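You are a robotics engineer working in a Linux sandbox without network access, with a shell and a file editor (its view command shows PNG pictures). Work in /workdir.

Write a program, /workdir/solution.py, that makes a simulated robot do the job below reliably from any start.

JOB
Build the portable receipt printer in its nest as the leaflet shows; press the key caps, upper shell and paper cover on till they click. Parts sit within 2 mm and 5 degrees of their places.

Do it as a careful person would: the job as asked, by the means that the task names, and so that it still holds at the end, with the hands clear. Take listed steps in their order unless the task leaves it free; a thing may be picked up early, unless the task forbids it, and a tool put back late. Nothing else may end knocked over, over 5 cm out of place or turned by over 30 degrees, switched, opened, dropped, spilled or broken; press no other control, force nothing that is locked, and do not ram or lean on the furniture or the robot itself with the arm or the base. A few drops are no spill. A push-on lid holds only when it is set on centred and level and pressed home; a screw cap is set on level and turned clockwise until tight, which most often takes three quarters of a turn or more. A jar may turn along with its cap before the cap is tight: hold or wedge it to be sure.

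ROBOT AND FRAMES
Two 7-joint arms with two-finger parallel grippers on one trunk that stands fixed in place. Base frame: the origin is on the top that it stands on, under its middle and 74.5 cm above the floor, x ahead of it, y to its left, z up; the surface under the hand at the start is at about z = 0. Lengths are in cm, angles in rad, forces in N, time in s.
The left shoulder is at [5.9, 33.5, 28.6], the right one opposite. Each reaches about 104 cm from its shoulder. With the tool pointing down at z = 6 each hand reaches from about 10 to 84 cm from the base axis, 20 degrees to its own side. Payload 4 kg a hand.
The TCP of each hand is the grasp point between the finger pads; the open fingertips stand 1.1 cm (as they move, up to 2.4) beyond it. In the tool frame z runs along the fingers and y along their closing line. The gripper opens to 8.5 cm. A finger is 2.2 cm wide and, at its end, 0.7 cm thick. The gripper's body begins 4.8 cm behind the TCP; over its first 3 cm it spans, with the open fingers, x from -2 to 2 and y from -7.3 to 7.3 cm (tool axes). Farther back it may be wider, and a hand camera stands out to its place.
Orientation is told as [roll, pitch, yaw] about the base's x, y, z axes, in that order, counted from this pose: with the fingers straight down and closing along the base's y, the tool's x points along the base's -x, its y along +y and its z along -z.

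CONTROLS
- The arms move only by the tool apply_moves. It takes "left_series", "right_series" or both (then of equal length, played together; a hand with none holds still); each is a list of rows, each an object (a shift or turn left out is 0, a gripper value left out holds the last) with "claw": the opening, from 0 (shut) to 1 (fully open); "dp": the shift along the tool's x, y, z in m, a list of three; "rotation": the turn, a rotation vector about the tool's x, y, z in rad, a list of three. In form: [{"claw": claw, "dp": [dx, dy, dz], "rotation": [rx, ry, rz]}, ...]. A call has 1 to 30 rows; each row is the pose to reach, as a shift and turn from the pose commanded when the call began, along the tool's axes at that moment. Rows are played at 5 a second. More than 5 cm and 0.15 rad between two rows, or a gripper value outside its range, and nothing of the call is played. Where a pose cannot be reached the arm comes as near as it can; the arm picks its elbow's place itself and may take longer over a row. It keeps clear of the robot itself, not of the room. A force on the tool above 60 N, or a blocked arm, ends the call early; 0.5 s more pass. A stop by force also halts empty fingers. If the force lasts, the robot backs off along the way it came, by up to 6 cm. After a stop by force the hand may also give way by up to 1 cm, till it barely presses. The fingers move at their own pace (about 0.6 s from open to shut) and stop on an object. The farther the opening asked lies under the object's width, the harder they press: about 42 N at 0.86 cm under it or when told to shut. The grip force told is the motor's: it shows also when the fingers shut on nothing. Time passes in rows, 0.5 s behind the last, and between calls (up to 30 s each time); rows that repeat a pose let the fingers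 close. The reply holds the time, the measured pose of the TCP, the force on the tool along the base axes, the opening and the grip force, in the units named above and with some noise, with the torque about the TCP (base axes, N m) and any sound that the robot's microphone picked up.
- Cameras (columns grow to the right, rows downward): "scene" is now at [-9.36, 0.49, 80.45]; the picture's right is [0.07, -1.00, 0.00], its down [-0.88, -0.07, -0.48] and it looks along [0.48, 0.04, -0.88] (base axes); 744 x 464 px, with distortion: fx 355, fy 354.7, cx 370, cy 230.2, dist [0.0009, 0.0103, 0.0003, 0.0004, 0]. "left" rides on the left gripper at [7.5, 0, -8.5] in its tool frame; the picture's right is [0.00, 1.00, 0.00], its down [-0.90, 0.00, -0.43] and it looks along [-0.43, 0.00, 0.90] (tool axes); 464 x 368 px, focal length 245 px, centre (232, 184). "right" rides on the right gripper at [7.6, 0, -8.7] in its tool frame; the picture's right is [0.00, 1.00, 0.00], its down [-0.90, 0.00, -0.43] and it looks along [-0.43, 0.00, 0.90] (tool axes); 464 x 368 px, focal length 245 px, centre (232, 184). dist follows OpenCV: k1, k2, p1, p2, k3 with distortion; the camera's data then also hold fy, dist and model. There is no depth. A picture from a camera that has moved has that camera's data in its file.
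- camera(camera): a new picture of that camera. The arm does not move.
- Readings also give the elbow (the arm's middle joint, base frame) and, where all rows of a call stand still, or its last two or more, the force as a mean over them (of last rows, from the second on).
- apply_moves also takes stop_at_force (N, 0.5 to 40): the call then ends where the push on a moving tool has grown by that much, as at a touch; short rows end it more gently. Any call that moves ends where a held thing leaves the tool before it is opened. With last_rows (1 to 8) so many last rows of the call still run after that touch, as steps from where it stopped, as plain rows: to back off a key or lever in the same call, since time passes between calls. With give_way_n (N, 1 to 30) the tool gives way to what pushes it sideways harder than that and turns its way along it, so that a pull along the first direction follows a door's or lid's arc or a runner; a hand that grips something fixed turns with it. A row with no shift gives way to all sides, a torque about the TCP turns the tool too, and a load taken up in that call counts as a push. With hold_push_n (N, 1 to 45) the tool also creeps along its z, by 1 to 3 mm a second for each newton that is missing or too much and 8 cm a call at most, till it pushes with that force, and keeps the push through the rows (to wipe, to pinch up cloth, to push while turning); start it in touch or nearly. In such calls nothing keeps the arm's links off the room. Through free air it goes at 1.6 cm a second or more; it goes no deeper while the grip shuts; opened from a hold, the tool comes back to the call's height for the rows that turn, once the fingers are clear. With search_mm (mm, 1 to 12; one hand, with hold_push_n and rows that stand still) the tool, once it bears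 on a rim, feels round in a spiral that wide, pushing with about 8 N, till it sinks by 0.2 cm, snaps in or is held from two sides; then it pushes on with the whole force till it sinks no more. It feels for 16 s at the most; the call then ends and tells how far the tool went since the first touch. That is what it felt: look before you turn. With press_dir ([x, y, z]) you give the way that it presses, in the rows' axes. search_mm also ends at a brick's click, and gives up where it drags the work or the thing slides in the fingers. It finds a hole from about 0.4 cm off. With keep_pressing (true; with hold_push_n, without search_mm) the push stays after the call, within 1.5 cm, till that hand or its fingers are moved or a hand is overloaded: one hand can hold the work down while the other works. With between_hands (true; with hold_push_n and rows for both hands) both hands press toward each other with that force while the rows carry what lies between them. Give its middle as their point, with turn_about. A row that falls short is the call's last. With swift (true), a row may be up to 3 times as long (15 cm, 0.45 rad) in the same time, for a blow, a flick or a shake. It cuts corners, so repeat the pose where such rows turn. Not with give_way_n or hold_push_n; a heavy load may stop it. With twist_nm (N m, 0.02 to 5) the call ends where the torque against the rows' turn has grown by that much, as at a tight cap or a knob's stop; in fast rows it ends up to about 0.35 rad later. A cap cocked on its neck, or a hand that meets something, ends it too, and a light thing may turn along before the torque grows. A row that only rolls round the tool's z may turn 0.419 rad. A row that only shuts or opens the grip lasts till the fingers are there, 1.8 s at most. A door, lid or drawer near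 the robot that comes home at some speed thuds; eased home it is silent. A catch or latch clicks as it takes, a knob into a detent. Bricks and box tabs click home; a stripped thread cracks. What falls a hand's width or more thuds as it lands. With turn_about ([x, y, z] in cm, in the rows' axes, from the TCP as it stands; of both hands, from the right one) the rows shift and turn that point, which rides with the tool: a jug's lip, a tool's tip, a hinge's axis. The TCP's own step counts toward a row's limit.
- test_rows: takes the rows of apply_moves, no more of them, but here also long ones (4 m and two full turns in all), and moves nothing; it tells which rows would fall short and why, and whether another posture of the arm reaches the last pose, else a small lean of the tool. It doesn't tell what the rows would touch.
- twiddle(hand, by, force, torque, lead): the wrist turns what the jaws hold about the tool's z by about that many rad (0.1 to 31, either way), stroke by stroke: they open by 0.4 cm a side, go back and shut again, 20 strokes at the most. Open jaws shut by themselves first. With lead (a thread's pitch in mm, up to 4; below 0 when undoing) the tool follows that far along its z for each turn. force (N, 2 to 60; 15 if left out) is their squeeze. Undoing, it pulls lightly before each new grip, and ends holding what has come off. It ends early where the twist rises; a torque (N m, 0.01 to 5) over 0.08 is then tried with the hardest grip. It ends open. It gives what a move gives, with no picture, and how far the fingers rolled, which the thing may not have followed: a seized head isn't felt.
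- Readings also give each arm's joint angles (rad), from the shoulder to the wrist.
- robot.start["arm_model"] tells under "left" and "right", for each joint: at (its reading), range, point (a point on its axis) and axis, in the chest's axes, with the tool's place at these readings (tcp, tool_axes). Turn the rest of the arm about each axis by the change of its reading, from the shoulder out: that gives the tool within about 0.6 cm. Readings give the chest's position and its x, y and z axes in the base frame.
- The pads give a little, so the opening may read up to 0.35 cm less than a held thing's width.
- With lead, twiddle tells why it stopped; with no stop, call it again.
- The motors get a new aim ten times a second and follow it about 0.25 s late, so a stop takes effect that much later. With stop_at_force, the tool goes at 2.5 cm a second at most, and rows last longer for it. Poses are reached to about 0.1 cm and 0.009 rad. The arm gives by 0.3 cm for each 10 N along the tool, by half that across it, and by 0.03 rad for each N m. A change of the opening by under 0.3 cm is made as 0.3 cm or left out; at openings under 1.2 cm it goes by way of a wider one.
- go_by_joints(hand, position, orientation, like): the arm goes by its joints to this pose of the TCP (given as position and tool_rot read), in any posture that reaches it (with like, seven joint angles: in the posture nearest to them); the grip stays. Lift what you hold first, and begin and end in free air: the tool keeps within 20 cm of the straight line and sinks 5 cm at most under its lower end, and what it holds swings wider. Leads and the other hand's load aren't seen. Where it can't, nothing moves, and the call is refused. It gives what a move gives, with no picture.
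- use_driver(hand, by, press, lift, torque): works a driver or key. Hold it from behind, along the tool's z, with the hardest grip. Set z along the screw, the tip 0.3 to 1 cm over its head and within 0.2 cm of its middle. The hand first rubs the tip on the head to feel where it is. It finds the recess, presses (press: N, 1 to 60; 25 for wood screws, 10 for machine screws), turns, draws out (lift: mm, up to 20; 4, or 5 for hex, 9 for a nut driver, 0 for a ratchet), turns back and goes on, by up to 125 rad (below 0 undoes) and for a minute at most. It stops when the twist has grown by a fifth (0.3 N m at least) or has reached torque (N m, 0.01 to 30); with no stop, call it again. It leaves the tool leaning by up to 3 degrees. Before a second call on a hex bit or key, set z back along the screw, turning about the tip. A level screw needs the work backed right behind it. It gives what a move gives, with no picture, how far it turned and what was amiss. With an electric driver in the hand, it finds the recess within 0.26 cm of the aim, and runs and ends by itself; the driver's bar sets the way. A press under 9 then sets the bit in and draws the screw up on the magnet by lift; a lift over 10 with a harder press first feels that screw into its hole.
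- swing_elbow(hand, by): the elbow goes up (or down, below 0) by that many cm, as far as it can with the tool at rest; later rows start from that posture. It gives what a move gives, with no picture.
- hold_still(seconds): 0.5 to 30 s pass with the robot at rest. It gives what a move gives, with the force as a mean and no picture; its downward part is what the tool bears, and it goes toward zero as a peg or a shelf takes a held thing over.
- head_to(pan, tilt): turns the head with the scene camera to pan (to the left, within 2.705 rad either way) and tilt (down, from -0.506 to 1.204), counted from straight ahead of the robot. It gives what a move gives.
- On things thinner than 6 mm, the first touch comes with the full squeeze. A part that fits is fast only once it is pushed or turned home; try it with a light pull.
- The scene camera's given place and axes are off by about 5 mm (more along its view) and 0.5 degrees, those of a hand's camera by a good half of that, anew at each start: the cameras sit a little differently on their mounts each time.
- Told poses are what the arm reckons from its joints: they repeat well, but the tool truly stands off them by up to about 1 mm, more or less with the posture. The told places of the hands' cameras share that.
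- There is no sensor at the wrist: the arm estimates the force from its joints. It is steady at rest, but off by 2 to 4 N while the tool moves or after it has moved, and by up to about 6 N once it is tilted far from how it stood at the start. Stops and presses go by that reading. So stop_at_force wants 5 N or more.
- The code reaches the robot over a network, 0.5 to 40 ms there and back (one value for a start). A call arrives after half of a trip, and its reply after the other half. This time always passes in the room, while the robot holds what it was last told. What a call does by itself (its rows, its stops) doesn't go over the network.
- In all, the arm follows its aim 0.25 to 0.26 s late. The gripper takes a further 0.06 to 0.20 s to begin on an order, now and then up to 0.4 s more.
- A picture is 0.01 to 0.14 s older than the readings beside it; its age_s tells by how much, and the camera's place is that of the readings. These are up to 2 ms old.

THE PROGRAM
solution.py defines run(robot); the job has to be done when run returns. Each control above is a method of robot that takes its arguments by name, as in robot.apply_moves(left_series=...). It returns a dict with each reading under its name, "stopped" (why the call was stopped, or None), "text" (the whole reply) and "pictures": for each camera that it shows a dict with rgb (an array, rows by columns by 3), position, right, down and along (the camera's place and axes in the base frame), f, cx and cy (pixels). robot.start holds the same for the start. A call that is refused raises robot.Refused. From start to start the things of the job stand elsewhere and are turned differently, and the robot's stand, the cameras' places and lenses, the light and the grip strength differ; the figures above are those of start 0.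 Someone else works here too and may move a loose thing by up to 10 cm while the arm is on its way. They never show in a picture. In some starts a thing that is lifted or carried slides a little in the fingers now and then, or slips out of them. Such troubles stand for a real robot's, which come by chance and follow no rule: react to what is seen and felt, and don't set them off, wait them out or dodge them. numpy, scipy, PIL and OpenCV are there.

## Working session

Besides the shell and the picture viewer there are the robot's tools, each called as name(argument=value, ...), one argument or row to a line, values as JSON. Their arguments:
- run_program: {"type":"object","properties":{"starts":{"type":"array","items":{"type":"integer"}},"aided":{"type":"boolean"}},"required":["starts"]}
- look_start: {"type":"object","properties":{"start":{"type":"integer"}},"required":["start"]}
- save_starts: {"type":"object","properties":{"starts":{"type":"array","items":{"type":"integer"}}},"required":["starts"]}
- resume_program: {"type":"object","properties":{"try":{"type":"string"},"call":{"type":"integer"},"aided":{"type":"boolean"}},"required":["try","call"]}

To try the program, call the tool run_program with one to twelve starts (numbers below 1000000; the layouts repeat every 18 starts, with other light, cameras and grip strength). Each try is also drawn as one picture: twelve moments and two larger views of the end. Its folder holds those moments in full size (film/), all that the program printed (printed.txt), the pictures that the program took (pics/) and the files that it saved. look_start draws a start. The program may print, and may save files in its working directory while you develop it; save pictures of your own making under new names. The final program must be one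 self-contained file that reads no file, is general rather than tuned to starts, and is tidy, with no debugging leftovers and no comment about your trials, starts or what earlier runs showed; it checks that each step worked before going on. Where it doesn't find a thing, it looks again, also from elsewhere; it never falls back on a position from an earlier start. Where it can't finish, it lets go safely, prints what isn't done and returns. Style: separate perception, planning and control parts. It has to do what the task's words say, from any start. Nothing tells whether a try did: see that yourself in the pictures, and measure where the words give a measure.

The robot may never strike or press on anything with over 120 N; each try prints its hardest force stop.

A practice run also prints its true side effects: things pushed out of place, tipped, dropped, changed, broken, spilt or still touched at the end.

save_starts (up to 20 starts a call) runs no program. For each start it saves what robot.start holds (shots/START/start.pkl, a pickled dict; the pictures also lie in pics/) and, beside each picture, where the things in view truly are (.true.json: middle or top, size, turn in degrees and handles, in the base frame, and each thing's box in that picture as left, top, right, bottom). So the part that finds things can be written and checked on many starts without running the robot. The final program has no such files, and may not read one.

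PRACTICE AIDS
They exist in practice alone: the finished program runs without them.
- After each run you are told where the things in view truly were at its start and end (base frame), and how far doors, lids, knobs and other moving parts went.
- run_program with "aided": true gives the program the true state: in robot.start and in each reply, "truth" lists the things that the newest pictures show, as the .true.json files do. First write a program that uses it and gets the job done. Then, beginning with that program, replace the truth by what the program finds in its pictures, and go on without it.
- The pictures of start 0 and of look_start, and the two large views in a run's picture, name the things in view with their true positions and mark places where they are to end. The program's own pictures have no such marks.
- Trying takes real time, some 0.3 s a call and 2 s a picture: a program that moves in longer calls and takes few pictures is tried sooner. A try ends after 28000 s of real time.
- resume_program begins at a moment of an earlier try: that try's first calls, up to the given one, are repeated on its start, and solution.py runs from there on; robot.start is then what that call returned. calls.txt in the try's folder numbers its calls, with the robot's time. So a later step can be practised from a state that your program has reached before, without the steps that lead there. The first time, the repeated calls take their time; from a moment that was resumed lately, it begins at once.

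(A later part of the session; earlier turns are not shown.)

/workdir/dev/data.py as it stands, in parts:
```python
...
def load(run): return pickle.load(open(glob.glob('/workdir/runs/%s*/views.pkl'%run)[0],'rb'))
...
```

```bash
cd /workdir; cat src/c_see.py | sed -n 1,330p
```

```text
# ======================================================================== perception

class View:
    """A picture with its camera. `hidden` marks the pixels that the robot itself covers."""

    def __init__(self, picture, camera=None):
        self.rgb = picture["rgb"].astype(np.float32)
        self.camera = told_camera(picture) if camera is None else camera
        self.focal = np.array([picture["f"], picture.get("fy", picture["f"])], float)
        self.centre = np.array([picture["cx"], picture["cy"]], float)
        if "dist" in picture:
            matrix = np.array([[self.focal[0], 0, self.centre[0]], [0, self.focal[1], self.centre[1]], [0, 0, 1]])
            self.rgb = cv2.undistort(self.rgb, matrix, np.array(picture["dist"], float))
        self.hidden = (self.rgb.max(2) == 0).astype(np.uint8)
        self.balanced, self.known_slopes = self.rgb / 128, {}

    @property
    def eye(self):
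        return self.camera[:3, 3]

    def depth(self, points):
        return (points - self.eye) @ self.camera[:3, 2]

    def project(self, points):
        local = (points - self.eye) @ self.camera[:3, :3]
        return local[..., :2] / np.maximum(local[..., 2:], 0.1) * self.focal + self.centre

    def rays(self, pixels):
        flat = (pixels - self.centre) / self.focal
        return np.concatenate([flat, np.ones_like(flat[..., :1])], -1) @ self.camera[:3, :3].T

    def on_level(self, pixels, z):
        rays = self.rays(np.asarray(pixels, float))
        return self.eye + rays * (z - self.eye[2]) / np.minimum(rays[..., 2:], -0.05)

    def shows(self, pixels):
        return sample(1 - self.hidden, pixels, cv2.INTER_NEAREST, cv2.BORDER_CONSTANT) > 0

    def share(self, shape, pose):
        """How much of a thing is in the picture."""
        return self.shows(self.project(placed(pose, shape.middle + np.r_[CORNERS, CORNERS / 2] * shape.half))).mean()

    def paint_hull(self, mask, points):
        points = points[self.depth(points) > 1.0]
        if len(points) > 2:
            cv2.fillConvexPoly(mask, cv2.convexHull(np.round(self.project(points)).astype(np.int32)), 1)

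    def outlines(self, bodies):
        """A mask of the pixels that the (shape, pose) pairs cover."""
        mask = np.zeros_like(self.hidden)
        for shape, pose in bodies:
            self.paint_hull(mask, placed(pose, shape.corners))
        return mask

    def hide_fingers(self, tool, opening):
        for centre, half in zip(*hand_boxes(opening, whole=False)):
            self.paint_hull(self.hidden, placed(tool, centre + CORNERS * (half + 0.04)))

    def hide_spheres(self, spheres):
        around = unit(np.array(list(product((-1, 0, 1), repeat=3)), float))
        for sphere in spheres:
            self.paint_hull(self.hidden, sphere[:3] + sphere[3] * around)

    def balance(self, middle, reach):
        """Expresses the colours as multiples of the bench top's, which prevails within `reach` of `middle`."""
        logs = np.log(cv2.resize(self.rgb, None, fx=0.25, fy=0.25, interpolation=cv2.INTER_AREA) + 4)
        pixels = 4 * pixel_grid((0, 0), logs.shape[1::-1], 1) + 1.5
        near = np.linalg.norm(self.on_level(pixels, 0)[..., :2] - middle[:2], axis=-1) < reach
        near = self.shows(pixels) & (near | (near.sum() < 200))
        plain = near & (np.ptp(logs, axis=-1) < 0.4) & (logs.mean(-1) > np.percentile(logs[near].mean(-1), 90) - 0.7)
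        level = np.median(logs[plain if plain.any() else near], axis=0)
        for blur in (60, 60, 25, 12, 12):
            weight = (near * likeness(tone(np.exp(logs - level)), width=0.45) ** 2)[..., None].astype(np.float32)
            sums = cv2.GaussianBlur(np.concatenate([weight * logs, weight], -1), (0, 0), blur)
            level = (sums[..., :3] + 0.01 * level) / (sums[..., 3:] + 0.01)
        self.balanced = self.rgb / cv2.resize(np.exp(level) - 4, self.rgb.shape[1::-1])

    def slopes(self, spread):
        """For each tone and 16 directions: how clearly it rises that way within `spread` pixels, from 0 to 255."""
        if spread not in self.known_slopes:
            tones = cv2.GaussianBlur(tone(self.balanced), (0, 0), 0.7)
            du, dv = (cv2.Sobel(tones, -1, 1 - k, k) / 8 for k in (0, 1))
            size = np.hypot(du, dv) + 1e-6
            disc = cv2.getStructuringElement(cv2.MORPH_ELLIPSE, (2 * spread + 1,) * 2)
            clear = 255 * size ** 2 / (size ** 2 + 0.06)
            maps = (clear * cv2.pow(np.maximum((du * np.cos(way) + dv * np.sin(way)) / size, 0), 6)
                    for way in np.arange(16, dtype=np.float32) * PI / 8)
            self.known_slopes[spread] = np.array([cv2.dilate(m.astype(np.uint8), disc) for m in maps])
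        return self.known_slopes[spread]


class BenchMap:
    """Where the bench top has been seen bare, in cells of 1 cm."""

    REACH = 95

    def __init__(self, supports):
        cells = pixel_grid([-self.REACH] * 2, [self.REACH + 1] * 2, 1)
        self.points = np.dstack([cells, np.zeros(cells.shape[:2])])
        self.bare = np.zeros(cells.shape[:2], np.uint8)
        self.supports = supports        # points where things stand; the top is sure to reach between them

    def add(self, view):
        pixels = view.project(self.points)
        self.bare |= view.shows(pixels) & (likeness(tone(sample(view.balanced, pixels)), width=1.0) > 0.35)

    def hull(self, points):
        return cv2.convexHull(np.round(np.array(points)[:, :2] + self.REACH).astype(np.int32))

    def room(self, bodies):
        """A function of points: how far the bare top reaches round each, with the (shape, pose) pairs on it."""
        top = cv2.fillConvexPoly(np.zeros_like(self.bare), self.hull(self.supports), 1)
        free = cv2.dilate(top, np.ones((11, 11), np.uint8)) & cv2.medianBlur(self.bare, 3)
        for shape, pose in bodies:
            cv2.fillConvexPoly(free, self.hull(placed(pose, shape.corners)), 0)
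        distances = cv2.distanceTransform(free, cv2.DIST_L2, 5)
        return lambda points: sample(distances, points[..., :2] + self.REACH)


def told_camera(picture):
    camera = np.eye(4)
    camera[:3, :3] = Rotation.from_matrix(np.array([picture[k] for k in ("right", "down", "along")]).T).as_matrix()
    camera[:3, 3] = picture["position"]
    return camera


def pixel_grid(low, high, step):
    return np.stack(np.meshgrid(np.arange(low[0], high[0], step), np.arange(low[1], high[1], step)), -1).astype(float)


def sample(image, pixels, how=cv2.INTER_LINEAR, border=cv2.BORDER_REPLICATE):
    flat = np.clip(pixels, -1e4, 1e4).astype(np.float32).reshape(-1, 2)
    rows = np.concatenate([flat, np.zeros((1024 - len(flat) % 1024, 2), np.float32)]).reshape(-1, 1024, 2)
    values = cv2.remap(image, rows, None, how, borderMode=border)
    return values.reshape(-1, *image.shape[2:])[:len(flat)].reshape(pixels.shape[:-1] + image.shape[2:])


def tone(colours):
    """Brightness and two hue measures, 0 for the bench top and scaled so that 1 is a clear difference."""
    r, g, b = np.moveaxis(np.log(0.87 * np.maximum(colours, 0) + 0.13), -1, 0)
    return np.stack([(r + g + b) / 3 / 0.22, (r - g) / 0.11, ((r + g) / 2 - b) / 0.13], -1).astype(np.float32)


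def likeness(seen, wanted=np.zeros(3), width=0.8):
    """Near 1 where the tones agree. The stronger a colour, the more it varies with the light."""
    return 1 / (1 + ((seen - wanted) ** 2).sum(-1) / (2 * width ** 2 + 0.25 * (wanted ** 2).sum(-1))) ** 2


def looks_like(seen, colours, shape):
    """The likeness of tones to a thing's colours, under any sheen that its surface may have."""
    return np.max([likeness(seen, tone((colours ** 2 + sheen) ** 0.5)) for sheen in shape.sheens], axis=0)


def first_hit(centres, halves, rounds, origin, rays):
    """For each ray: the distance to the first solid that it meets, that solid, and the normal there."""
    start = (origin - centres) / halves
    step = np.where(np.abs(rays) < 1e-9, 1e-9, rays)[:, None] / halves
    near, far = (-np.sign(step) - start) / step, (np.sign(step) - start) / step
    a, b, c = (step ** 2 * rounds).sum(-1) + 1e-12, (start * step * rounds).sum(-1), (start ** 2 * rounds).sum(-1) - 1
    root = np.sqrt(np.maximum(b * b - a * c, 0))
    near = np.where(rounds, ((-b - root) / a)[..., None], near)
    far = np.where(rounds, ((-b + root) / a)[..., None], far)
    distance = np.where((near.max(-1) < far.min(-1)) & (near.max(-1) > 0), near.max(-1), np.inf)
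    solid = len(centres) - 1 - np.argmin(distance[:, ::-1], 1)
    ray = np.arange(len(rays))
    distance, near = distance[ray, solid], near[ray, solid]
    spot = start[solid] + step[ray, solid] * np.minimum(distance, 1e4)[:, None]
    return distance, solid, unit(spot * (near == near.max(-1, keepdims=True)))


def render(bodies, eye, rays):
    """The colour and the distance that each ray should show, given (shape, pose) pairs on the bench."""
    colour, distance = np.ones((len(rays), 3)), np.full(len(rays), np.inf)
    ground = eye + rays * eye[2] / np.maximum(-rays[:, 2:], 0.05)
    for shape, pose in bodies:
        if pose[2, 3] < 1.5 and not (shape.clear or shape.lean):
            outside = np.maximum(np.abs(placed(inverse(pose), ground) - shape.middle) - shape.half, 0)[:, :2]
            shadow = np.exp(-2 * np.linalg.norm(outside, axis=1) / shape.top) * shape.radius / (shape.radius + 1)
            colour *= 1 - 0.45 * shadow[:, None]
    for shape, pose in sorted(bodies, key=lambda body: body[0].clear):
        offset = placed(pose, shape.middle) - eye
        which = np.flatnonzero(np.linalg.norm(np.cross(unit(rays), offset), axis=1) < np.linalg.norm(shape.half) + 0.1)
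        if not len(which):
            continue
        hit, solid, normal = first_hit(shape.centres, shape.halves, shape.round, placed(inverse(pose), eye),
                                       rays[which] @ pose[:3, :3])
        front = hit < distance[which]
        which, paint = which[front], shape.colours[solid[front]]
        if shape.clear:
            colour[which] = paint * (0.35 + 0.65 * colour[which])
        else:
            upward = normal[front, 2] if shape.lean else normal[front] @ pose[2, :3]
            colour[which] = paint * (0.48 + 0.52 * np.maximum(upward, 0) ** 0.6)[:, None]
        distance[which] = hit[front]
    return colour, distance


def edge_pieces(shape, eye, toppled):
    """Short runs of five points along the shape's edges, seen from `eye` in its own frame, with each run's inset."""
    runs, insets = [], []
    along = np.linspace(0.1, 0.9, 5)
    length = max(0.9, shape.radius / 8)

    def line(a, b, trim, inset=0.0):
        span = np.linalg.norm(b - a) - 2 * trim
        count = max(1, round(span / length))
        for k in range(count if span > 0.15 else 0):
            runs.append(a + np.outer(trim + span * (k + along) / count, unit(b - a)))
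            insets.append(inset * np.ones(3))

    for solid in (s for s in shape.solids if s.traced):
        centre, half, axes = np.array(solid.centre), np.array(solid.half), np.eye(3)
        if solid.axis < 0:
            for k, side, end in product(range(2 + toppled), (-1, 1), (1, -1) if half[2] > 0.1 else (1,)):
                out, up = np.delete(axes, k, 0) * [[side], [end]]
                middle = centre + (out + up) * half
                normal = unit(np.cross(axes[k], middle - eye))
                normal *= np.sign(normal @ (out + up))
                outline = min(normal @ out, normal @ up) > 0
                if outline or solid.fillet < 0.15:
                    inset = solid.fillet * (normal @ (out + up) - 1) * normal if outline else 0.0
                    line(middle - axes[k] * half, middle + axes[k] * half, min(0.55, 0.12 * half[k] + solid.fillet), inset)
        else:
            axis, (a, b) = axes[solid.axis], np.delete(axes, solid.axis, 0)
            radius, count = half @ a, 12 if half @ a > 0.5 else 6
            for end, k in product((1, -1) if half @ axis > 0.1 else (1,), range(count)):
                angle = (k + along) * 2 * PI / count
                runs.append(centre + end * axis * half + radius * (np.outer(np.cos(angle), a) + np.outer(np.sin(angle), b)))
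                insets.append(np.zeros(3))
            sight = eye - centre - axis * ((eye - centre) @ axis)
            sine = min(1.0, radius / np.linalg.norm(sight))
            for side in (-1, 1):
                middle = centre + radius * (sine * unit(sight) + side * np.sqrt(1 - sine ** 2) * np.cross(axis, unit(sight)))
                line(middle - axis * half, middle + axis * half, 0.2)
    return np.array(runs), np.array(insets)


def visible_edges(view, shape, pose, others):
    """The edge pieces that the camera should see: their points, their normals in the picture, the colours on both sides."""
    runs, insets = edge_pieces(shape, placed(inverse(pose), view.eye), is_toppled(pose) and not shape.lean)
    points = placed(pose, runs)
    pixels = view.project(points)
    normals = unit(np.gradient(pixels, axis=1)) @ [[0, 1], [-1, 0]]
    probes = pixels[:, 2, None] + normals[:, 2, None] * np.array([-0.6, 0.6])[:, None]
    colour, distance = render([(shape, pose), *others], view.eye, view.rays(probes.reshape(-1, 2)))
    keep = np.linalg.norm(colour[1::2] - colour[::2], axis=1) > 0.2
    keep &= distance.reshape(-1, 2).min(1) > 0.975 * view.depth(points[:, 2])
    return placed(pose, runs - insets[:, None])[keep], normals[keep], colour.reshape(-1, 2, 3)[keep]


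# ---- rough search: compare the colours and edges that a thing should show with the picture

class Likeness:
    """Compares a picture with how a thing would look at poses near a guess."""

    def __init__(self, view, shape, guess):
        self.view, self.shape = view, shape
        self.pixel = max(view.depth(placed(guess, shape.middle)) / view.focal[0], 0.03)
        self.blur = max(0.3, shape.radius / 30 / self.pixel)
        self.tones = tone(cv2.GaussianBlur(view.balanced, (0, 0), self.blur))

    def colour_scores(self, pose, shifts=np.zeros((1, 3))):
        """For each shift of the pose: near 1 where the picture has the thing's colours, and they end where they should."""
        view, shape = self.view, self.shape
        half = shape.half + np.clip(0.22 * shape.radius, 0.55, 2.0) * np.array([1, 1, 0.3])
        corners = view.project(placed(pose, shape.middle + CORNERS * half)).clip(-500, 1200)
        low, high = corners.min(0), corners.max(0) + 1
        step = np.sqrt(np.prod(high - low) / 450)
        grid = pixel_grid(low, high, step)
        rays = view.rays(grid.reshape(-1, 2))
        around = first_hit(shape.middle[None], half[None], np.zeros((1, 3), bool), placed(inverse(pose), view.eye),
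                           rays @ pose[:3, :3])[0]
        colours, distance = render([(shape, pose)], view.eye, rays)
        colours = cv2.GaussianBlur(colours.reshape(*grid.shape[:2], 3), (0, 0), np.hypot(self.blur, 0.7) / step).reshape(-1, 3)
        near = np.isfinite(around)
        colours, on = colours[near], np.isfinite(distance)[near]
        if on.sum() < 5 or on.all():
            return np.zeros(len(shifts))
        pixels = view.project(view.eye + rays[near] * np.where(on, distance[near], around[near])[:, None] + shifts[:, None])
        seen, shown, tones = sample(self.tones, pixels), view.shows(pixels), tone(colours)
        gain = (looks_like(seen[:, on], colours[on], shape) - likeness(seen[:, on])) * shown[:, on]
        inside = gain.sum(1) / np.maximum(shown[:, on].sum(1), 0.7 * on.sum()) / (1.05 - likeness(tones[on]).mean())
        spill = likeness(seen[:, ~on], np.median(tones[on], 0)) - likeness(seen[:, ~on], tones[~on])
        return np.maximum(inside, 0) * np.where(shown[:, ~on], 0.55 - 0.55 * spill, 0.6).mean(1)

    def edge_scores(self, pose, shifts, slopes):
        """For each shift of the pose, which may include a small turn: the share of the thing's edges that the picture has."""
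        points, normals, colours = visible_edges(self.view, self.shape, pose, ())
        rise = tone(colours[:, 1]) - tone(colours[:, 0])
        channel = np.abs(rise * [1, 0.8, 0.8]).argmax(1)
        uphill = normals[:, 2] * np.sign(np.take_along_axis(rise, channel[:, None], 1))
        way = np.round(np.arctan2(uphill[:, 1], uphill[:, 0]) * 8 / PI).astype(int) % 16
        moved = points[:, 2] + shifts[:, None, :3]
        if shifts.shape[1] > 3:
            moved += np.cross(shifts[:, None, 3:], points[:, 2] - placed(pose, self.shape.middle))
        pixels = self.view.project(moved)
        u, v = np.moveaxis(np.round(pixels).clip(0, np.array(slopes.shape[2:0:-1]) - 1).astype(int), -1, 0)
        shown = self.view.shows(pixels)
        return (slopes[way, v, u, channel] * shown).sum(1) / 255 / (np.maximum(shown.sum(1), 0.7 * len(way)) + 1)

    def best(self, guess, reach, step, yaws):
        """For each of the turns: the best score within reach of the guess, and its pose."""
        offsets = np.arange(-np.ceil(reach / step), np.ceil(reach / step) + 1) * step
        shifts = np.array([(x, y, 0) for x in offsets for y in offsets])
        slopes, finds = self.view.slopes(int(0.7 * step / self.pixel + 0.5)), []
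        for yaw in yaws:
            pose = self.shape.lying(*guess[:2, 3], heading(guess) + yaw, guess[2, 3])
            scores = np.sqrt(self.colour_scores(pose, shifts)) * self.edge_scores(pose, shifts, slopes)
            finds.append((float(scores.max()), shifted(pose, shifts[scores.argmax()])))
        return finds


def matches(view, shape, guess, reach, swing, count=1):
    """The poses near the guess (within `reach` and `swing`) that look most like the picture, with their scores."""
    compare = Likeness(view, shape, guess)
    step, turn = max(reach / 6, shape.radius / 9), PI / 12
    swing = min(swing, PI / shape.fold) if shape.fold else 0.0
    yaws = np.arange(-round(swing / turn), round(swing / turn) + (swing < PI / max(shape.fold, 1))) * turn
    rough = compare.best(guess, reach, step, yaws)
    peaks = [find for k, find in enumerate(rough) if find[0] >= max(rough[k - 1][0], rough[(k + 1) % len(rough)][0])]
    finer = np.array([0, -0.5, 0.5, -0.25, 0.25])[:5 if swing else 1] * turn
    finds = [max(compare.best(pose, step, step / 3, finer), key=first) for _, pose in sorted(peaks, key=first)[::-1][:count]]
    return sorted(finds, key=first, reverse=True)


def main_colours(shape):
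    """The colours that make up most of the thing as seen from above, and their mean."""
    targets = pixel_grid(-shape.half, shape.half, shape.radius / 15).reshape(-1, 2)
    colours, distance = render([(shape, shape.lying(0, 0, 0))], np.array([0, 0, 100.0]), np.c_[targets / 100, -np.ones(len(targets))])
```

```bash
cd /workdir; tail -32 runs/026_start59/log.txt | cut -c1-220; cat dev/show.sh
```

```text
      fit red cap q0.59 n18 [-0. -0. -0.] [ 0.  0. -0.] vs truth [ 0.02 -0.09 -0.01] 0.0 | guess [ 0.02 -0.09 -0.01] 0.0
      fit roll q0.70 n16 [ 0. -0.  0.] [-0.  -0.  -0.5] vs truth [ 0.   -0.13  0.  ] -0.0 | guess [-0.   -0.13 -0.  ] 0.5
take red cap left cost 8.2 grip [0.   0.   0.45 0.   1.3 ] open 3.1 tilt 0.00 final False
  [226] 524.1 l n5  [3.85, 60.11, 5.28] yaw -0.00 F [0.0, -0.8, -0.2] o 3.08 j 1.0 -0.5 2.6 -2.2  
  [227] picture left #55
      fit red cap q0.64 n18 [0.06 0.07 0.  ] [-0. -0. -0.] vs truth [ 0.08 -0.02 -0.01] 0.0 | guess [ 0.02 -0.09 -0.01] 0.0
  [228] 525.7 l n5 stop_=8 [3.8, 60.14, 2.86] yaw -0.00 F [-0.4, -0.4, 0.3] o 3.08 j 1.1 -0.6 2.7 -2.3  
  [229] 527.0 l n2  [3.8, 60.14, 2.87] yaw -0.00 F [-0.9, 0.0, 0.3] o 1.28 j 1.1 -0.6 2.7 -2.3  
  [230] 528.7 l n6  [3.84, 60.09, 9.51] yaw -0.00 F [0.2, -0.5, -1.4] o 1.28 j 0.8 -0.4 2.3 -2.1  
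set_down left
  [231] test left hand would fall short: row 15, 16, 17, 18, 19, 20 (row 15: joint 1, 7 at its end (1 is at the shoulder); short by 2.3 cm and 0.052 rad; another posture of the arm reaches the last pose)
  [232] test left hand would fall short: row 15, 16, 17, 18, 19, 20 (row 15: joint 1, 7 at its end (1 is at the shoulder); short by 2.3 cm and 0.052 rad; another posture of the arm reaches the last pose)
  [233] test left hand would fall short: row 15, 16, 17, 18, 19, 20 (row 15: joint 1, 7 at its end (1 is at the shoulder); short by 2.3 cm and 0.052 rad; another posture of the arm reaches the last pose)
  [234] test left hand would fall short: row 14, 15, 16, 17, 18, 19 (row 14: joint 1, 7 at its end (1 is at the shoulder); short by 2.1 cm and 0.052 rad; another posture of the arm reaches the last pose)
  [235] test left hand would fall short: row 17, 18, 19, 20, 21, 22 (row 17: joint 1, 7 at its end (1 is at the shoulder); short by 1.8 cm and 0.035 rad; another posture of the arm reaches the last pose)
  [236] test left hand would fall short: row 15, 16, 17, 18, 19, 20 (row 15: joint 1, 7 at its end (1 is at the shoulder); short by 4.4 cm and 0.087 rad; another posture of the arm reaches the last pose)
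  [237] 531.6 l n3  [3.91, 60.11, 17.4] yaw -0.00 F [0.4, 0.3, -1.7] o 1.28 j 0.4 -0.2 2.0 -1.7  
  [238] REFUSED go_by_joints it found no way there; nothing moved
   TROUBLE in set_down the left arm refused a move (it found no way there; nothing moved)
free_hands 
set_down left
  [239] test left hand would fall short: row 15, 16, 17, 18, 19, 20 (row 15: joint 1, 7 at its end (1 is at the shoulder); short by 1.1 cm and 0.017 rad; another posture of the arm reaches the last pose)
  [240] test left hand would fall short: row 15, 16, 17, 18, 19, 20 (row 15: joint 1, 7 at its end (1 is at the shoulder); short by 0.7 cm and 0.017 rad; another posture of the arm reaches the last pose)
  [241] test left hand would fall short: row 15, 16, 17, 18, 19, 20 (row 15: joint 1, 7 at its end (1 is at the shoulder); short by 2.3 cm and 0.052 rad; another posture of the arm reaches the last pose)
  [242] test left hand would fall short: row 16, 17, 18, 19, 20, 21 (row 16: joint 1, 7 at its end (1 is at the shoulder); short by 2.2 cm and 0.052 rad; another posture of the arm reaches the last pose)
  [243] test left hand would fall short: row 15, 16, 17, 18, 19, 20, 21 (row 15: joint 1, 7 at its end (1 is at the shoulder); short by 1.9 cm and 0.07 rad; another posture of the arm reaches the last pose)
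  [244] test left hand would fall short: row 16, 17, 18, 19, 20, 21 (row 16: joint 1, 7 at its end (1 is at the shoulder); short by 2.0 cm and 0.035 rad; another posture of the arm reaches the last pose)
  [245] 534.2 l n1  [3.9, 60.11, 17.5] yaw -0.00 F [0.4, 0.9, -0.5] o 1.28 j 0.4 -0.2 2.0 -1.7  
  [246] REFUSED go_by_joints it found no way there; nothing moved
   TROUBLE in set_down the left arm refused a move (it found no way there; nothing moved)
withdraw [13.11 24.05 -0.  ]
END seated 5 clock 534.2 pics 58 cpu 245
#!/bin/bash
# show.sh RUN from to
sed -n "/==== $2/,/==== $3/p" /workdir/runs/$1*/log.txt | grep -v "picture" | cut -c1-${W:-190} | sed 's/ j -\?[0-9.]* -\?[0-9.]* -\?[0-9.]* -\?[0-9.]*//; s/stopped in row [0-9]* ([a-z]* hand)://; s/  */ /g'
```

```bash
cd /workdir; sed -n 330,620p src/c_see.py | grep -n "^def \|^class \|    def " ; grep -n "==== red cap" -A42 runs/026_start59/log.txt | grep -v "fit \|best \|picture" | cut -c1-200; grep -c "go_by_joints" runs/02[3-6]*/log.txt | grep -v ":0"; grep -h "go_by_joints" runs/02[3-6]*/log.txt | cut -c1-160 | head -20
```

```text
7:def likely_places(view, shape, middle, reach, taken, count):
25:def search(view, shape, middle, reach, others=(), count=3):
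39:class Edges:
42:    def __init__(self, views, bodies, others, span):
47:    def measure(self, view, bodies, others):
60:    def jacobian(self, frame):
64:    def support(self, moves):
70:    def peaks(self):
80:def robust_step(jacobian, offsets, so_far, sigma):
94:def fit(view, shape, guess, others=(), sigma=ON_BENCH, frame=None, riders=(), more_views=()):
102:    def moved(twist):
125:def offset(shape, a, b):
130:def best_fit(view, shape, finds, others=(), sigma=ON_BENCH):
145:def right_way_up(views, shape, pose):
150:    def shade(pose):
160:def any_pose(views, shape, point, reach, top, others):
165:    def edge_scores(pose, shifts, slack):
168:    def colour_scores(pose, shifts=np.zeros((1, 3))):
171:    def best_shift(pose, reach):
180:    def moved(pose, twist):
184:    def refined(pose):
193:    def best_of(finds, count):
209:def calibrate(views, shape, guess, swing, others):
245:def facing(views, nest):
256:def leaflet_pose(view, nest):
265:def sightings(view, name, things):
424:==== red cap at call 220
425-next_part red cap
426-approach red cap 
427-park right 
428-  [222] 512.5 r n12  [26.71, -18.94, 10.46] yaw 2.33 F [0.4, -0.2, -0.5] o 8.51 j 1.0 0.3 0.5 -1.1  
429-  [224] 513.7 l n3  [3.79, 60.04, 8.97] yaw -0.01 F [0.6, -2.0, 1.4] o 8.51 j 0.8 -0.4 2.4 -2.1  
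435-take red cap left cost 8.2 grip [0.   0.   0.45 0.   1.3 ] open 3.1 tilt 0.00 final False
436-  [226] 524.1 l n5  [3.85, 60.11, 5.28] yaw -0.00 F [0.0, -0.8, -0.2] o 3.08 j 1.0 -0.5 2.6 -2.2  
439-  [228] 525.7 l n5 stop_=8 [3.8, 60.14, 2.86] yaw -0.00 F [-0.4, -0.4, 0.3] o 3.08 j 1.1 -0.6 2.7 -2.3  
440-  [229] 527.0 l n2  [3.8, 60.14, 2.87] yaw -0.00 F [-0.9, 0.0, 0.3] o 1.28 j 1.1 -0.6 2.7 -2.3  
441-  [230] 528.7 l n6  [3.84, 60.09, 9.51] yaw -0.00 F [0.2, -0.5, -1.4] o 1.28 j 0.8 -0.4 2.3 -2.1  
442-set_down left
443-  [231] test left hand would fall short: row 15, 16, 17, 18, 19, 20 (row 15: joint 1, 7 at its end (1 is at the shoulder); short by 2.3 cm and 0.052 rad; another posture of the arm reaches the las
444-  [232] test left hand would fall short: row 15, 16, 17, 18, 19, 20 (row 15: joint 1, 7 at its end (1 is at the shoulder); short by 2.3 cm and 0.052 rad; another posture of the arm reaches the las
445-  [233] test left hand would fall short: row 15, 16, 17, 18, 19, 20 (row 15: joint 1, 7 at its end (1 is at the shoulder); short by 2.3 cm and 0.052 rad; another posture of the arm reaches the las
446-  [234] test left hand would fall short: row 14, 15, 16, 17, 18, 19 (row 14: joint 1, 7 at its end (1 is at the shoulder); short by 2.1 cm and 0.052 rad; another posture of the arm reaches the las
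447-  [235] test left hand would fall short: row 17, 18, 19, 20, 21, 22 (row 17: joint 1, 7 at its end (1 is at the shoulder); short by 1.8 cm and 0.035 rad; another posture of the arm reaches the las
448-  [236] test left hand would fall short: row 15, 16, 17, 18, 19, 20 (row 15: joint 1, 7 at its end (1 is at the shoulder); short by 4.4 cm and 0.087 rad; another posture of the arm reaches the las
449-  [237] 531.6 l n3  [3.91, 60.11, 17.4] yaw -0.00 F [0.4, 0.3, -1.7] o 1.28 j 0.4 -0.2 2.0 -1.7  
450-  [238] REFUSED go_by_joints it found no way there; nothing moved
451-   TROUBLE in set_down the left arm refused a move (it found no way there; nothing moved)
452-free_hands 
453-set_down left
454-  [239] test left hand would fall short: row 15, 16, 17, 18, 19, 20 (row 15: joint 1, 7 at its end (1 is at the shoulder); short by 1.1 cm and 0.017 rad; another posture of the arm reaches the las
455-  [240] test left hand would fall short: row 15, 16, 17, 18, 19, 20 (row 15: joint 1, 7 at its end (1 is at the shoulder); short by 0.7 cm and 0.017 rad; another posture of the arm reaches the las
456-  [241] test left hand would fall short: row 15, 16, 17, 18, 19, 20 (row 15: joint 1, 7 at its end (1 is at the shoulder); short by 2.3 cm and 0.052 rad; another posture of the arm reaches the las
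457-  [242] test left hand would fall short: row 16, 17, 18, 19, 20, 21 (row 16: joint 1, 7 at its end (1 is at the shoulder); short by 2.2 cm and 0.052 rad; another posture of the arm reaches the las
458-  [243] test left hand would fall short: row 15, 16, 17, 18, 19, 20, 21 (row 15: joint 1, 7 at its end (1 is at the shoulder); short by 1.9 cm and 0.07 rad; another posture of the arm reaches the 
459-  [244] test left hand would fall short: row 16, 17, 18, 19, 20, 21 (row 16: joint 1, 7 at its end (1 is at the shoulder); short by 2.0 cm and 0.035 rad; another posture of the arm reaches the las
460-  [245] 534.2 l n1  [3.9, 60.11, 17.5] yaw -0.00 F [0.4, 0.9, -0.5] o 1.28 j 0.4 -0.2 2.0 -1.7  
461-  [246] REFUSED go_by_joints it found no way there; nothing moved
462-   TROUBLE in set_down the left arm refused a move (it found no way there; nothing moved)
463-withdraw [13.11 24.05 -0.  ]
464-END seated 5 clock 534.2 pics 58 cpu 245
runs/023_start167/log.txt:2
runs/024_start169/log.txt:1
runs/024_start193/log.txt:2
runs/025_start4/log.txt:2
runs/025_start9/log.txt:1
runs/026_start59/log.txt:2
  [31] 72.8 r go_by_joints  [14.99, -8.09, 17.02] yaw 2.10 F [0.9, -1.5, -1.8] o 8.52 j 0.9 0.1 -0.4 -2.3  
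  [291] 574.0 l go_by_joints  [6.75, -11.04, 17.06] yaw -0.53 F [0.2, 0.1, 0.5] o 8.52 j 1.3 0.5 -0.3 2.0  
  [230] 342.8 r go_by_joints  [26.53, 3.2, 17.07] yaw 0.78 F [-1.3, -0.2, 0.0] o 8.52 j 0.8 0.4 -0.4 2.7  
  [39] 72.0 r go_by_joints  [45.94, -33.03, 23.99] yaw 1.13 F [0.1, -0.2, -0.7] o 8.51 j 0.1 0.3 0.2 -1.9  
  [41] 83.1 l go_by_joints  [25.86, 57.97, 16.97] yaw -0.30 F [1.0, -0.5, 1.1] o 8.51 j -1.2 0.2 -0.3 -2.1  
  [134] 245.4 l go_by_joints  [31.81, 46.09, 16.94] yaw -0.52 F [1.8, 1.7, -4.2] o 8.53 j -0.7 0.2 -0.3 -2.2  
  [772] 1338.2 l go_by_joints  [32.1, -4.19, 17.03] yaw 0.53 F [0.4, 1.0, -1.2] o 8.49 j 0.8 0.5 -0.3 1.5  
  [498] 808.6 l go_by_joints  [31.84, 22.87, 16.96] yaw -2.09 F [0.3, 0.4, -1.1] o 8.5 j 0.1 0.2 -0.4 -1.5  
  [238] REFUSED go_by_joints it found no way there; nothing moved
  [246] REFUSED go_by_joints it found no way there; nothing moved
```

```bash
cd /workdir; grep -n " l n[0-9]* \|====" runs/026_start59/log.txt | awk '{print}' | sed 's/F \[.*\] o/o/' | cut -c1-130 | tail -48
```

```text
21:  [4] 34.6 l n9  [35.54, 44.35, 9.52] yaw -1.05 o 8.51 j -0.2 0.4 0.2 -1.5  
23:  [7] 37.9 l n13  [35.59, 44.34, 17.0] yaw -2.62 o 8.51 j -0.4 0.2 -0.1 -0.2  
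25:  [10] 42.0 l n17  [35.61, 44.34, 9.49] yaw 1.57 o 8.51 j -0.8 0.5 -0.5 1.5  
35:  [13] 49.8 l n12  [-1.3, 64.06, 13.03] yaw 3.00 o 8.51 j -1.9 0.3 -0.1 1.9  
72:  [33] 88.2 l n14  [3.55, 60.72, 14.95] yaw -1.57 o 8.51 j -1.5 0.2 0.2 0.2  
81:  [36] 92.1 l n9  [32.42, 50.97, 12.99] yaw -2.63 o 8.51 j -0.8 0.3 -0.3 -0.1  
83:  [38] 95.6 l n4  [36.56, 42.36, 13.0] yaw -2.92 o 8.51 j -0.6 0.3 -0.4 -0.1  
96:  [44] 117.8 l n8  [17.51, 62.81, 13.0] yaw -2.02 o 8.51 j -1.0 0.3 0.3 0.2  
98:  [46] 119.2 l n4  [8.25, 64.98, 12.94] yaw -1.72 o 8.51 j -1.0 0.3 0.6 0.4  
101:  [50] 130.0 l n30  [23.29, 40.38, 14.91] yaw 0.52 o 8.51 j -0.7 -0.0 -0.3 3.0  
102:  [51] 130.7 l n1  [23.31, 40.39, 15.05] yaw 0.52 o 8.51 j -0.7 -0.0 -0.3 3.0  
122:  [60] 163.4 l n18  [-1.29, 64.2, 12.92] yaw 2.80 o 8.51 j -1.4 0.3 0.5 2.4  
143:  [70] 205.8 l n4  [-14.46, 63.62, 15.0] yaw 3.14 o 8.51 j -1.7 0.4 0.6 2.5  
148:  [73] 210.9 l n5  [-14.97, 65.7, 14.96] yaw -2.62 o 8.51 j -1.6 0.4 0.7 2.0  
153:  [76] 217.1 l n10  [-7.52, 45.67, 14.99] yaw 2.62 o 8.51 j -1.7 -0.1 0.7 2.9  
159:  [79] 222.0 l n11  [20.52, 70.24, 23.94] yaw 2.20 o 8.51 j -1.0 0.3 0.2 2.2  
183:  [89] 243.7 l n12  [-13.29, 56.1, 14.97] yaw -2.62 o 8.51 j -1.7 0.3 0.7 2.0  
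187:  [92] 247.9 l n5  [-1.62, 69.14, 15.0] yaw 3.14 o 8.51 j -1.4 0.4 0.5 2.0  
192:  [95] 257.7 l n29  [-8.11, 44.16, 14.94] yaw 0.52 o 8.51 j -0.3 0.1 2.3 -0.9  
197:  [98] 261.5 l n10  [13.35, 69.06, 14.94] yaw -0.52 o 8.51 j 1.0 -0.5 2.1 -1.8  
202:==== lower shell at call 99
206:  [101] 263.8 l n3  [8.24, 64.89, 12.99] yaw -0.39 o 8.51 j 0.8 -0.5 2.2 -1.8  
212:  [106] 272.2 l n4  [-1.32, 64.19, 12.97] yaw -0.09 o 8.51 j 0.6 -0.4 2.2 -1.8  
240:==== jack at call 122
292:==== battery at call 152
351:==== printer module at call 182
389:==== board at call 202
424:==== red cap at call 220
429:  [224] 513.7 l n3  [3.79, 60.04, 8.97] yaw -0.01 o 8.51 j 0.8 -0.4 2.4 -2.1  
436:  [226] 524.1 l n5  [3.85, 60.11, 5.28] yaw -0.00 o 3.08 j 1.0 -0.5 2.6 -2.2  
439:  [228] 525.7 l n5 stop_=8 [3.8, 60.14, 2.86] yaw -0.00 o 3.08 j 1.1 -0.6 2.7 -2.3  
440:  [229] 527.0 l n2  [3.8, 60.14, 2.87] yaw -0.00 o 1.28 j 1.1 -0.6 2.7 -2.3  
441:  [230] 528.7 l n6  [3.84, 60.09, 9.51] yaw -0.00 o 1.28 j 0.8 -0.4 2.3 -2.1  
449:  [237] 531.6 l n3  [3.91, 60.11, 17.4] yaw -0.00 o 1.28 j 0.4 -0.2 2.0 -1.7  
460:  [245] 534.2 l n1  [3.9, 60.11, 17.5] yaw -0.00 o 1.28 j 0.4 -0.2 2.0 -1.7  
```

```bash
cd /workdir; python3 - <<'E'
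import pickle,numpy as np
s=pickle.load(open('shots/1/start.pkl','rb'))
for side in ('left','right'):
    m=s['arm_model'][side]
    for k in m: print(side,k,np.round(m[k],3).tolist())
E
```

```text
left at [-0.594, 0.674, -1.185, 1.402, 0.621, 1.47, 2.571]
left range [[-3.054, 3.054], [-2.199, 2.199], [-3.054, 3.054], [0.035, 2.531], [-3.054, 3.054], [-2.042, 2.042], [-3.054, 3.054]]
left point [[6.0, 33.0, -12.83], [5.7, 33.45, 0.0], [16.23, 41.32, 16.44], [26.87, 48.21, 33.24], [44.09, 36.57, 31.53], [52.95, 30.87, 30.47], [52.96, 30.85, 13.73]]
left axis [[0.0, 0.0, -1.0], [-0.559, 0.829, 0.0], [0.518, 0.349, 0.781], [0.39, 0.716, -0.578], [0.838, -0.537, -0.1], [0.539, 0.842, 0.0], [0.001, -0.0, -1.0]]Traceback (most recent call last):
  File "<stdin>", line 5, in <module>
    return _wrapfunc(a, 'round', decimals=decimals, out=out)
    return _wrapit(obj, method, *args, **kwds)
    result = getattr(arr, method)(*args, **kwds)
numpy._core._exceptions._UFuncOutputCastingError: Cannot cast ufunc 'multiply' output from dtype('float64') to dtype('bool') with casting rule 'same_kind'
```

```bash
cd /workdir; cp -r src /tmp/src_026; cat > solution.py <<'E'
import numpy as np
def run(robot):
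    r = robot.hold_still(seconds=0.5)
    print(r['left_joint angles'], r['left_position'], r['left_tool_rot'], r['left_elbow'])
    j = np.array(r['left_joint angles']); p = np.array(r['left_position']); rot = list(r['left_tool_rot'])
    def go(pos, like):
        nonlocal r
        try:
            r = robot.go_by_joints(hand='left', position=[float(x) for x in pos], orientation=rot, like=[float(x) for x in like])
            print('OK', pos, np.round(like, 2), '->', r['left_joint angles'], r['left_elbow'], r['clock'], r['stopped']); return True
        except robot.Refused as e:
            print('refused', pos, np.round(like, 2), e); return False
    b = np.arctan2(p[1] - 33, p[0] - 6)
    for like in ([-b, 0.4, 0, 1.6, 0, 1.3, j[6]], [-b, 0.0, 0, 2.0, 0, 1.1, j[6]], [j[0] - 1.0, 0.0, j[2] - 1.0, *j[3:]], [j[0] - 0.5, 0.0, j[2] - 0.5, *j[3:]]):
        for d in ([0, 0, 0], [0, 8, 0], [8, 4, 4], [0, 0, 8]):
            if go(p + d, like) and abs(r['left_joint angles'][2]) < 1: return
E
```

```text
(no output)
```

resume_program(
  try="026_start59",
  call=237,
)

```text
start 59: the program ran to its end; ended at 539 s after 17 calls; force stops 0; side effects: mp red is still touched; picture: runs/027_start59/film.png
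truly, at the start (base frame, cm): grey lower shell middle [32.4, 14.3, 1.4], turned -50.0 degrees; blue battery pack middle [15.0, -7.6, 1.0], turned 10.0 degrees; charging jack middle [11.0, 1.4, 0.6], turned -175.0 degrees; yellow-labelled printer module middle [-7.2, -11.6, 1.6], turned -177.0 degrees; green control board middle [-0.4, 19.4, 1.9], turned 94.0 degrees; display module middle [15.2, 35.4, 0.6], turned 75.0 degrees; white paper roll middle [9.3, 63.1, 1.5], turned -134.0 degrees; green key cap middle [-1.2, 30.8, 0.6], turned 56.0 degrees; red key cap middle [3.8, 60.2, 0.6], turned -27.0 degrees; orange upper shell middle [34.7, 43.8, 1.3], turned -124.0 degrees; smoked paper cover middle [24.8, 62.2, 0.6], turned -7.0 degrees
truly, at the end (base frame, cm): grey lower shell middle [13.2, 24.0, 2.2], turned 90.0 degrees; charging jack middle [19.3, 24.0, 1.6], turned 0.0 degrees; yellow-labelled printer module middle [8.9, 23.9, 2.7], turned -90.0 degrees; green control board middle [15.2, 24.0, 3.6], turned 90.0 degrees; display module middle [15.2, 35.4, 0.6], turned 75.0 degrees; white paper roll middle [9.3, 63.1, 1.5], turned -134.0 degrees; green key cap middle [-1.2, 30.8, 0.6], turned 56.0 degrees; orange upper shell middle [34.7, 43.8, 1.3], turned -124.0 degrees; smoked paper cover middle [24.8, 62.2, 0.6], turned -7.0 degrees; black parts bin middle [-20.8, 74.0, 3.8], turned 90.0 degrees; leaflet middle [-17.3, 25.1, 13.3], turned 88.0 degrees
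[0.449, -0.201, 2.026, 2.258, 0.248, 0.812, -1.728] [3.9, 60.09, 17.41] [-0.002, -0.002, -0.002] [-0.4, 37.71, 69.91]
refused [ 3.9  60.09 17.41] [-1.65  0.4   0.    1.6   0.    1.3  -1.73] it found no way there; nothing moved
refused [ 3.9  68.09 17.41] [-1.65  0.4   0.    1.6   0.    1.3  -1.73] it found no way there; nothing moved
refused [11.9  64.09 21.41] [-1.65  0.4   0.    1.6   0.    1.3  -1.73] it found no way there; nothing moved
refused [ 3.9  60.09 25.41] [-1.65  0.4   0.    1.6   0.    1.3  -1.73] it found no way there; nothing moved
refused [ 3.9  60.09 17.41] [-1.65  0.    0.    2.    0.    1.1  -1.73] it found no way there; nothing moved
refused [ 3.9  68.09 17.41] [-1.65  0.    0.    2.    0.    1.1  -1.73] it found no way there; nothing moved
refused [11.9  64.09 21.41] [-1.65  0.    0.    2.    0.    1.1  -1.73] it found no way there; nothing moved
refused [ 3.9  60.09 25.41] [-1.65  0.    0.    2.    0.    1.1  -1.73] it found no way there; nothing moved
refused [ 3.9  60.09 17.41] [-0.55  0.    1.03  2.26  0.25  0.81 -1.73] it found no way there; nothing moved
refused [ 3.9  68.09 17.41] [-0.55  0.    1.03  2.26  0.25  0.81 -1.73] it found no way there; nothing moved
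refused [11.9  64.09 21.41] [-0.55  0.    1.03  2.26  0.25  0.81 -1.73] it found no way there; nothing moved
refused [ 3.9  60.09 25.41] [-0.55  0.    1.03  2.26  0.25  0.81 -1.73] it found no way there; nothing moved
OK [ 3.9  60.09 17.41] [-0.05  0.    1.53  2.26  0.25  0.81 -1.73] -> [0.326, -0.286, 1.82, 2.262, 0.374, 0.843, -1.894] [-4.3, 37.9, 69.1] 534.2 None
OK [ 3.9  68.09 17.41] [-0.05  0.    1.53  2.26  0.25  0.81 -1.73] -> [0.557, -0.599, 1.824, 2.042, 0.679, 1.044, -2.204] [-13.0, 46.4, 63.7] 535.8 None
refused [11.9  64.09 21.41] [-0.05  0.    1.53  2.26  0.25  0.81 -1.73] it found no way there; nothing moved
OK [ 3.9  60.09 25.41] [-0.05  0.    1.53  2.26  0.25  0.81 -1.73] -> [-0.209, -0.204, 1.281, 2.091, 0.218, 1.121, -1.758] [-1.9, 32.31, 69.9] 538.5 None
```

```bash
cd /workdir; cat > solution.py <<'E'
import numpy as np
def run(robot):
    r = robot.hold_still(seconds=0.5)
    j = np.array(r['left_joint angles']); p = np.array(r['left_position']); rot = list(r['left_tool_rot'])
    def go(pos, like):
        nonlocal r
        try:
            r = robot.go_by_joints(hand='left', position=[float(x) for x in pos], orientation=rot, **({} if like is None else dict(like=[float(x) for x in like])))
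            print('OK', pos, np.round(like, 2), '->', r['left_joint angles'], r['left_elbow'], r['clock'], r['stopped']); return True
        except robot.Refused as e:
            print('refused', pos, np.round(like, 2), e); return False
    for k in range(6):
        j = np.array(r['left_joint angles'])
        go(p, [j[0] - 0.5, 0.0, j[2] - 0.5, *j[3:]])
    for z in (8, 16):
      for k in range(4):
        j = np.array(r['left_joint angles'])
        go(p + [0, 0, z], [j[0] - 0.5, 0.0, j[2] - 0.5, *j[3:]])
E
```

```text
(no output)
```

resume_program(
  try="026_start59",
  call=237,
)

```text
start 59: the program ran to its end; ended at 552 s after 15 calls; force stops 0; side effects: mp red is still touched; picture: runs/028_start59/film.png
truly, at the start (base frame, cm): grey lower shell middle [32.4, 14.3, 1.4], turned -50.0 degrees; blue battery pack middle [15.0, -7.6, 1.0], turned 10.0 degrees; charging jack middle [11.0, 1.4, 0.6], turned -175.0 degrees; yellow-labelled printer module middle [-7.2, -11.6, 1.6], turned -177.0 degrees; green control board middle [-0.4, 19.4, 1.9], turned 94.0 degrees; display module middle [15.2, 35.4, 0.6], turned 75.0 degrees; white paper roll middle [9.3, 63.1, 1.5], turned -134.0 degrees; green key cap middle [-1.2, 30.8, 0.6], turned 56.0 degrees; red key cap middle [3.8, 60.2, 0.6], turned -27.0 degrees; orange upper shell middle [34.7, 43.8, 1.3], turned -124.0 degrees; smoked paper cover middle [24.8, 62.2, 0.6], turned -7.0 degrees
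truly, at the end (base frame, cm): grey lower shell middle [13.2, 24.0, 2.2], turned 90.0 degrees; charging jack middle [19.3, 24.0, 1.6], turned 0.0 degrees; yellow-labelled printer module middle [8.9, 23.9, 2.7], turned -90.0 degrees; green control board middle [15.2, 24.0, 3.6], turned 90.0 degrees; display module middle [15.2, 35.4, 0.6], turned 75.0 degrees; white paper roll middle [9.3, 63.1, 1.5], turned -134.0 degrees; green key cap middle [-1.2, 30.8, 0.6], turned 56.0 degrees; red key cap middle [4.0, 60.2, 31.3], turned -28.0 degrees; orange upper shell middle [34.7, 43.8, 1.3], turned -124.0 degrees; smoked paper cover middle [24.8, 62.2, 0.6], turned -7.0 degrees; roll cradle middle [13.2, 51.0, 0.6], turned 90.0 degrees; black parts bin middle [-20.8, 74.0, 3.8], turned 90.0 degrees
OK [ 3.9  60.09 17.41] [-0.05  0.    1.53  2.26  0.25  0.81 -1.73] -> [0.342, -0.288, 1.836, 2.258, 0.372, 0.848, -1.89] [-4.3, 38.1, 69.1] 533.9 None
OK [ 3.9  60.09 17.41] [-0.16  0.    1.34  2.26  0.37  0.85 -1.89] -> [0.342, -0.288, 1.838, 2.258, 0.372, 0.848, -1.888] [-4.2, 38.12, 69.1] 534.6 None
OK [ 3.9  60.09 17.41] [-0.16  0.    1.34  2.26  0.37  0.85 -1.89] -> [0.342, -0.288, 1.838, 2.258, 0.37, 0.848, -1.888] [-4.2, 38.12, 69.1] 535.3 None
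OK [ 3.9  60.09 17.41] [-0.16  0.    1.34  2.26  0.37  0.85 -1.89] -> [0.342, -0.288, 1.838, 2.258, 0.37, 0.848, -1.888] [-4.2, 38.12, 69.1] 536.1 None
OK [ 3.9  60.09 17.41] [-0.16  0.    1.34  2.26  0.37  0.85 -1.89] -> [0.342, -0.288, 1.838, 2.258, 0.37, 0.848, -1.888] [-4.2, 38.12, 69.1] 536.8 None
OK [ 3.9  60.09 17.41] [-0.16  0.    1.34  2.26  0.37  0.85 -1.89] -> [0.342, -0.288, 1.838, 2.258, 0.37, 0.848, -1.888] [-4.2, 38.12, 69.1] 537.5 None
OK [ 3.9  60.09 25.41] [-0.16  0.    1.34  2.26  0.37  0.85 -1.89] -> [-0.386, -0.127, 1.176, 2.089, 0.133, 1.107, -1.644] [1.21, 32.1, 70.4] 540.0 None
OK [ 3.9  60.09 25.41] [-0.89  0.    0.68  2.09  0.13  1.11 -1.64] -> [-0.834, -0.059, 0.791, 2.084, 0.047, 1.098, -1.538] [4.11, 31.99, 70.61] 542.1 None
OK [ 3.9  60.09 25.41] [-1.33  0.    0.29  2.08  0.05  1.1  -1.54] -> [-1.333, -0.03, 0.312, 2.072, 0.01, 1.098, -1.499] [5.2, 32.11, 70.61] 543.9 None
OK [ 3.9  60.09 25.41] [-1.83  0.   -0.19  2.07  0.01  1.1  -1.5 ] -> [-1.689, -0.019, -0.035, 2.061, 0.0, 1.098, -1.487] [5.6, 32.11, 70.68] 545.8 None
OK [ 3.9  60.09 33.41] [-2.19  0.   -0.54  2.06  0.    1.1  -1.49] -> [-2.107, -0.08, -0.405, 1.84, -0.038, 1.379, -1.429] [7.4, 29.6, 70.5] 547.4 None
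OK [ 3.9  60.09 33.41] [-2.61  0.   -0.9   1.84 -0.04  1.38 -1.43] -> [-2.505, -0.093, -0.752, 1.833, -0.072, 1.382, -1.372] [9.12, 29.89, 70.4] 549.1 None
OK [ 3.9  60.09 33.41] [-3.    0.   -1.25  1.83 -0.07  1.38 -1.37] -> [-2.505, -0.094, -0.75, 1.833, -0.072, 1.382, -1.372] [9.09, 29.81, 70.41] 550.1 None
OK [ 3.9  60.09 33.41] [-3.    0.   -1.25  1.83 -0.07  1.38 -1.37] -> [-2.967, -0.182, -1.084, 1.829, -0.162, 1.398, -1.223] [13.79, 30.71, 69.91] 552.2 None
```

```bash
cd /workdir; for f in runs/02[3-6]*/log.txt; do awk -v f=$f '/ j -?[0-9]/{for(i=1;i<=NF;i++) if($i=="j"){v=$(i+3); if(v<0)v=-v; n++; if(v>1.25){c++; if(v>m)m=v; if(!fst)fst=$1}}} END{if(c)print f,n,c,m,fst}' $f; done
```

```text
runs/023_start167/log.txt 188 9 1.7 [28]
runs/023_start180/log.txt 185 2 1.4 [34]
runs/023_start182/log.txt 177 3 1.4 [27]
runs/024_start167/log.txt 113 1 1.3 [28]
runs/024_start169/log.txt 186 3 1.6 [226]
runs/024_start183/log.txt 169 3 1.4 [29]
runs/024_start184/log.txt 176 4 1.4 [29]
runs/024_start186/log.txt 158 2 1.4 [45]
runs/024_start188/log.txt 134 2 1.4 [41]
runs/024_start189/log.txt 185 2 1.4 [31]
runs/024_start191/log.txt 145 4 1.3 [24]
runs/024_start193/log.txt 197 43 1.8 [13]
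runs/024_start194/log.txt 187 6 1.4 [15]
runs/025_start0/log.txt 159 1 1.4 [40]
runs/025_start1/log.txt 228 1 1.3 [46]
runs/025_start10/log.txt 159 1 1.3 [48]
runs/025_start11/log.txt 227 35 1.6 [26]
runs/025_start12/log.txt 187 1 1.3 [26]
runs/025_start167/log.txt 327 1 1.3 [28]
runs/025_start188/log.txt 263 5 1.4 [49]
runs/025_start3/log.txt 174 7 1.5 [29]
runs/025_start4/log.txt 376 91 1.7 [37]
runs/025_start6/log.txt 218 5 1.5 [13]
runs/025_start9/log.txt 287 45 2.2 [31]
runs/026_start0/log.txt 394 4 1.4 [40]
runs/026_start10/log.txt 256 8 1.4 [48]
runs/026_start11/log.txt 473 8 1.4 [26]
runs/026_start12/log.txt 130 1 1.3 [26]
runs/026_start13/log.txt 215 5 1.7 [31]
runs/026_start3/log.txt 492 25 1.5 [29]
runs/026_start4/log.txt 375 9 1.5 [37]
runs/026_start59/log.txt 115 12 2.7 [27]
runs/026_start6/log.txt 292 8 1.5 [13]
runs/026_start9/log.txt 421 60 1.7 [31]
```

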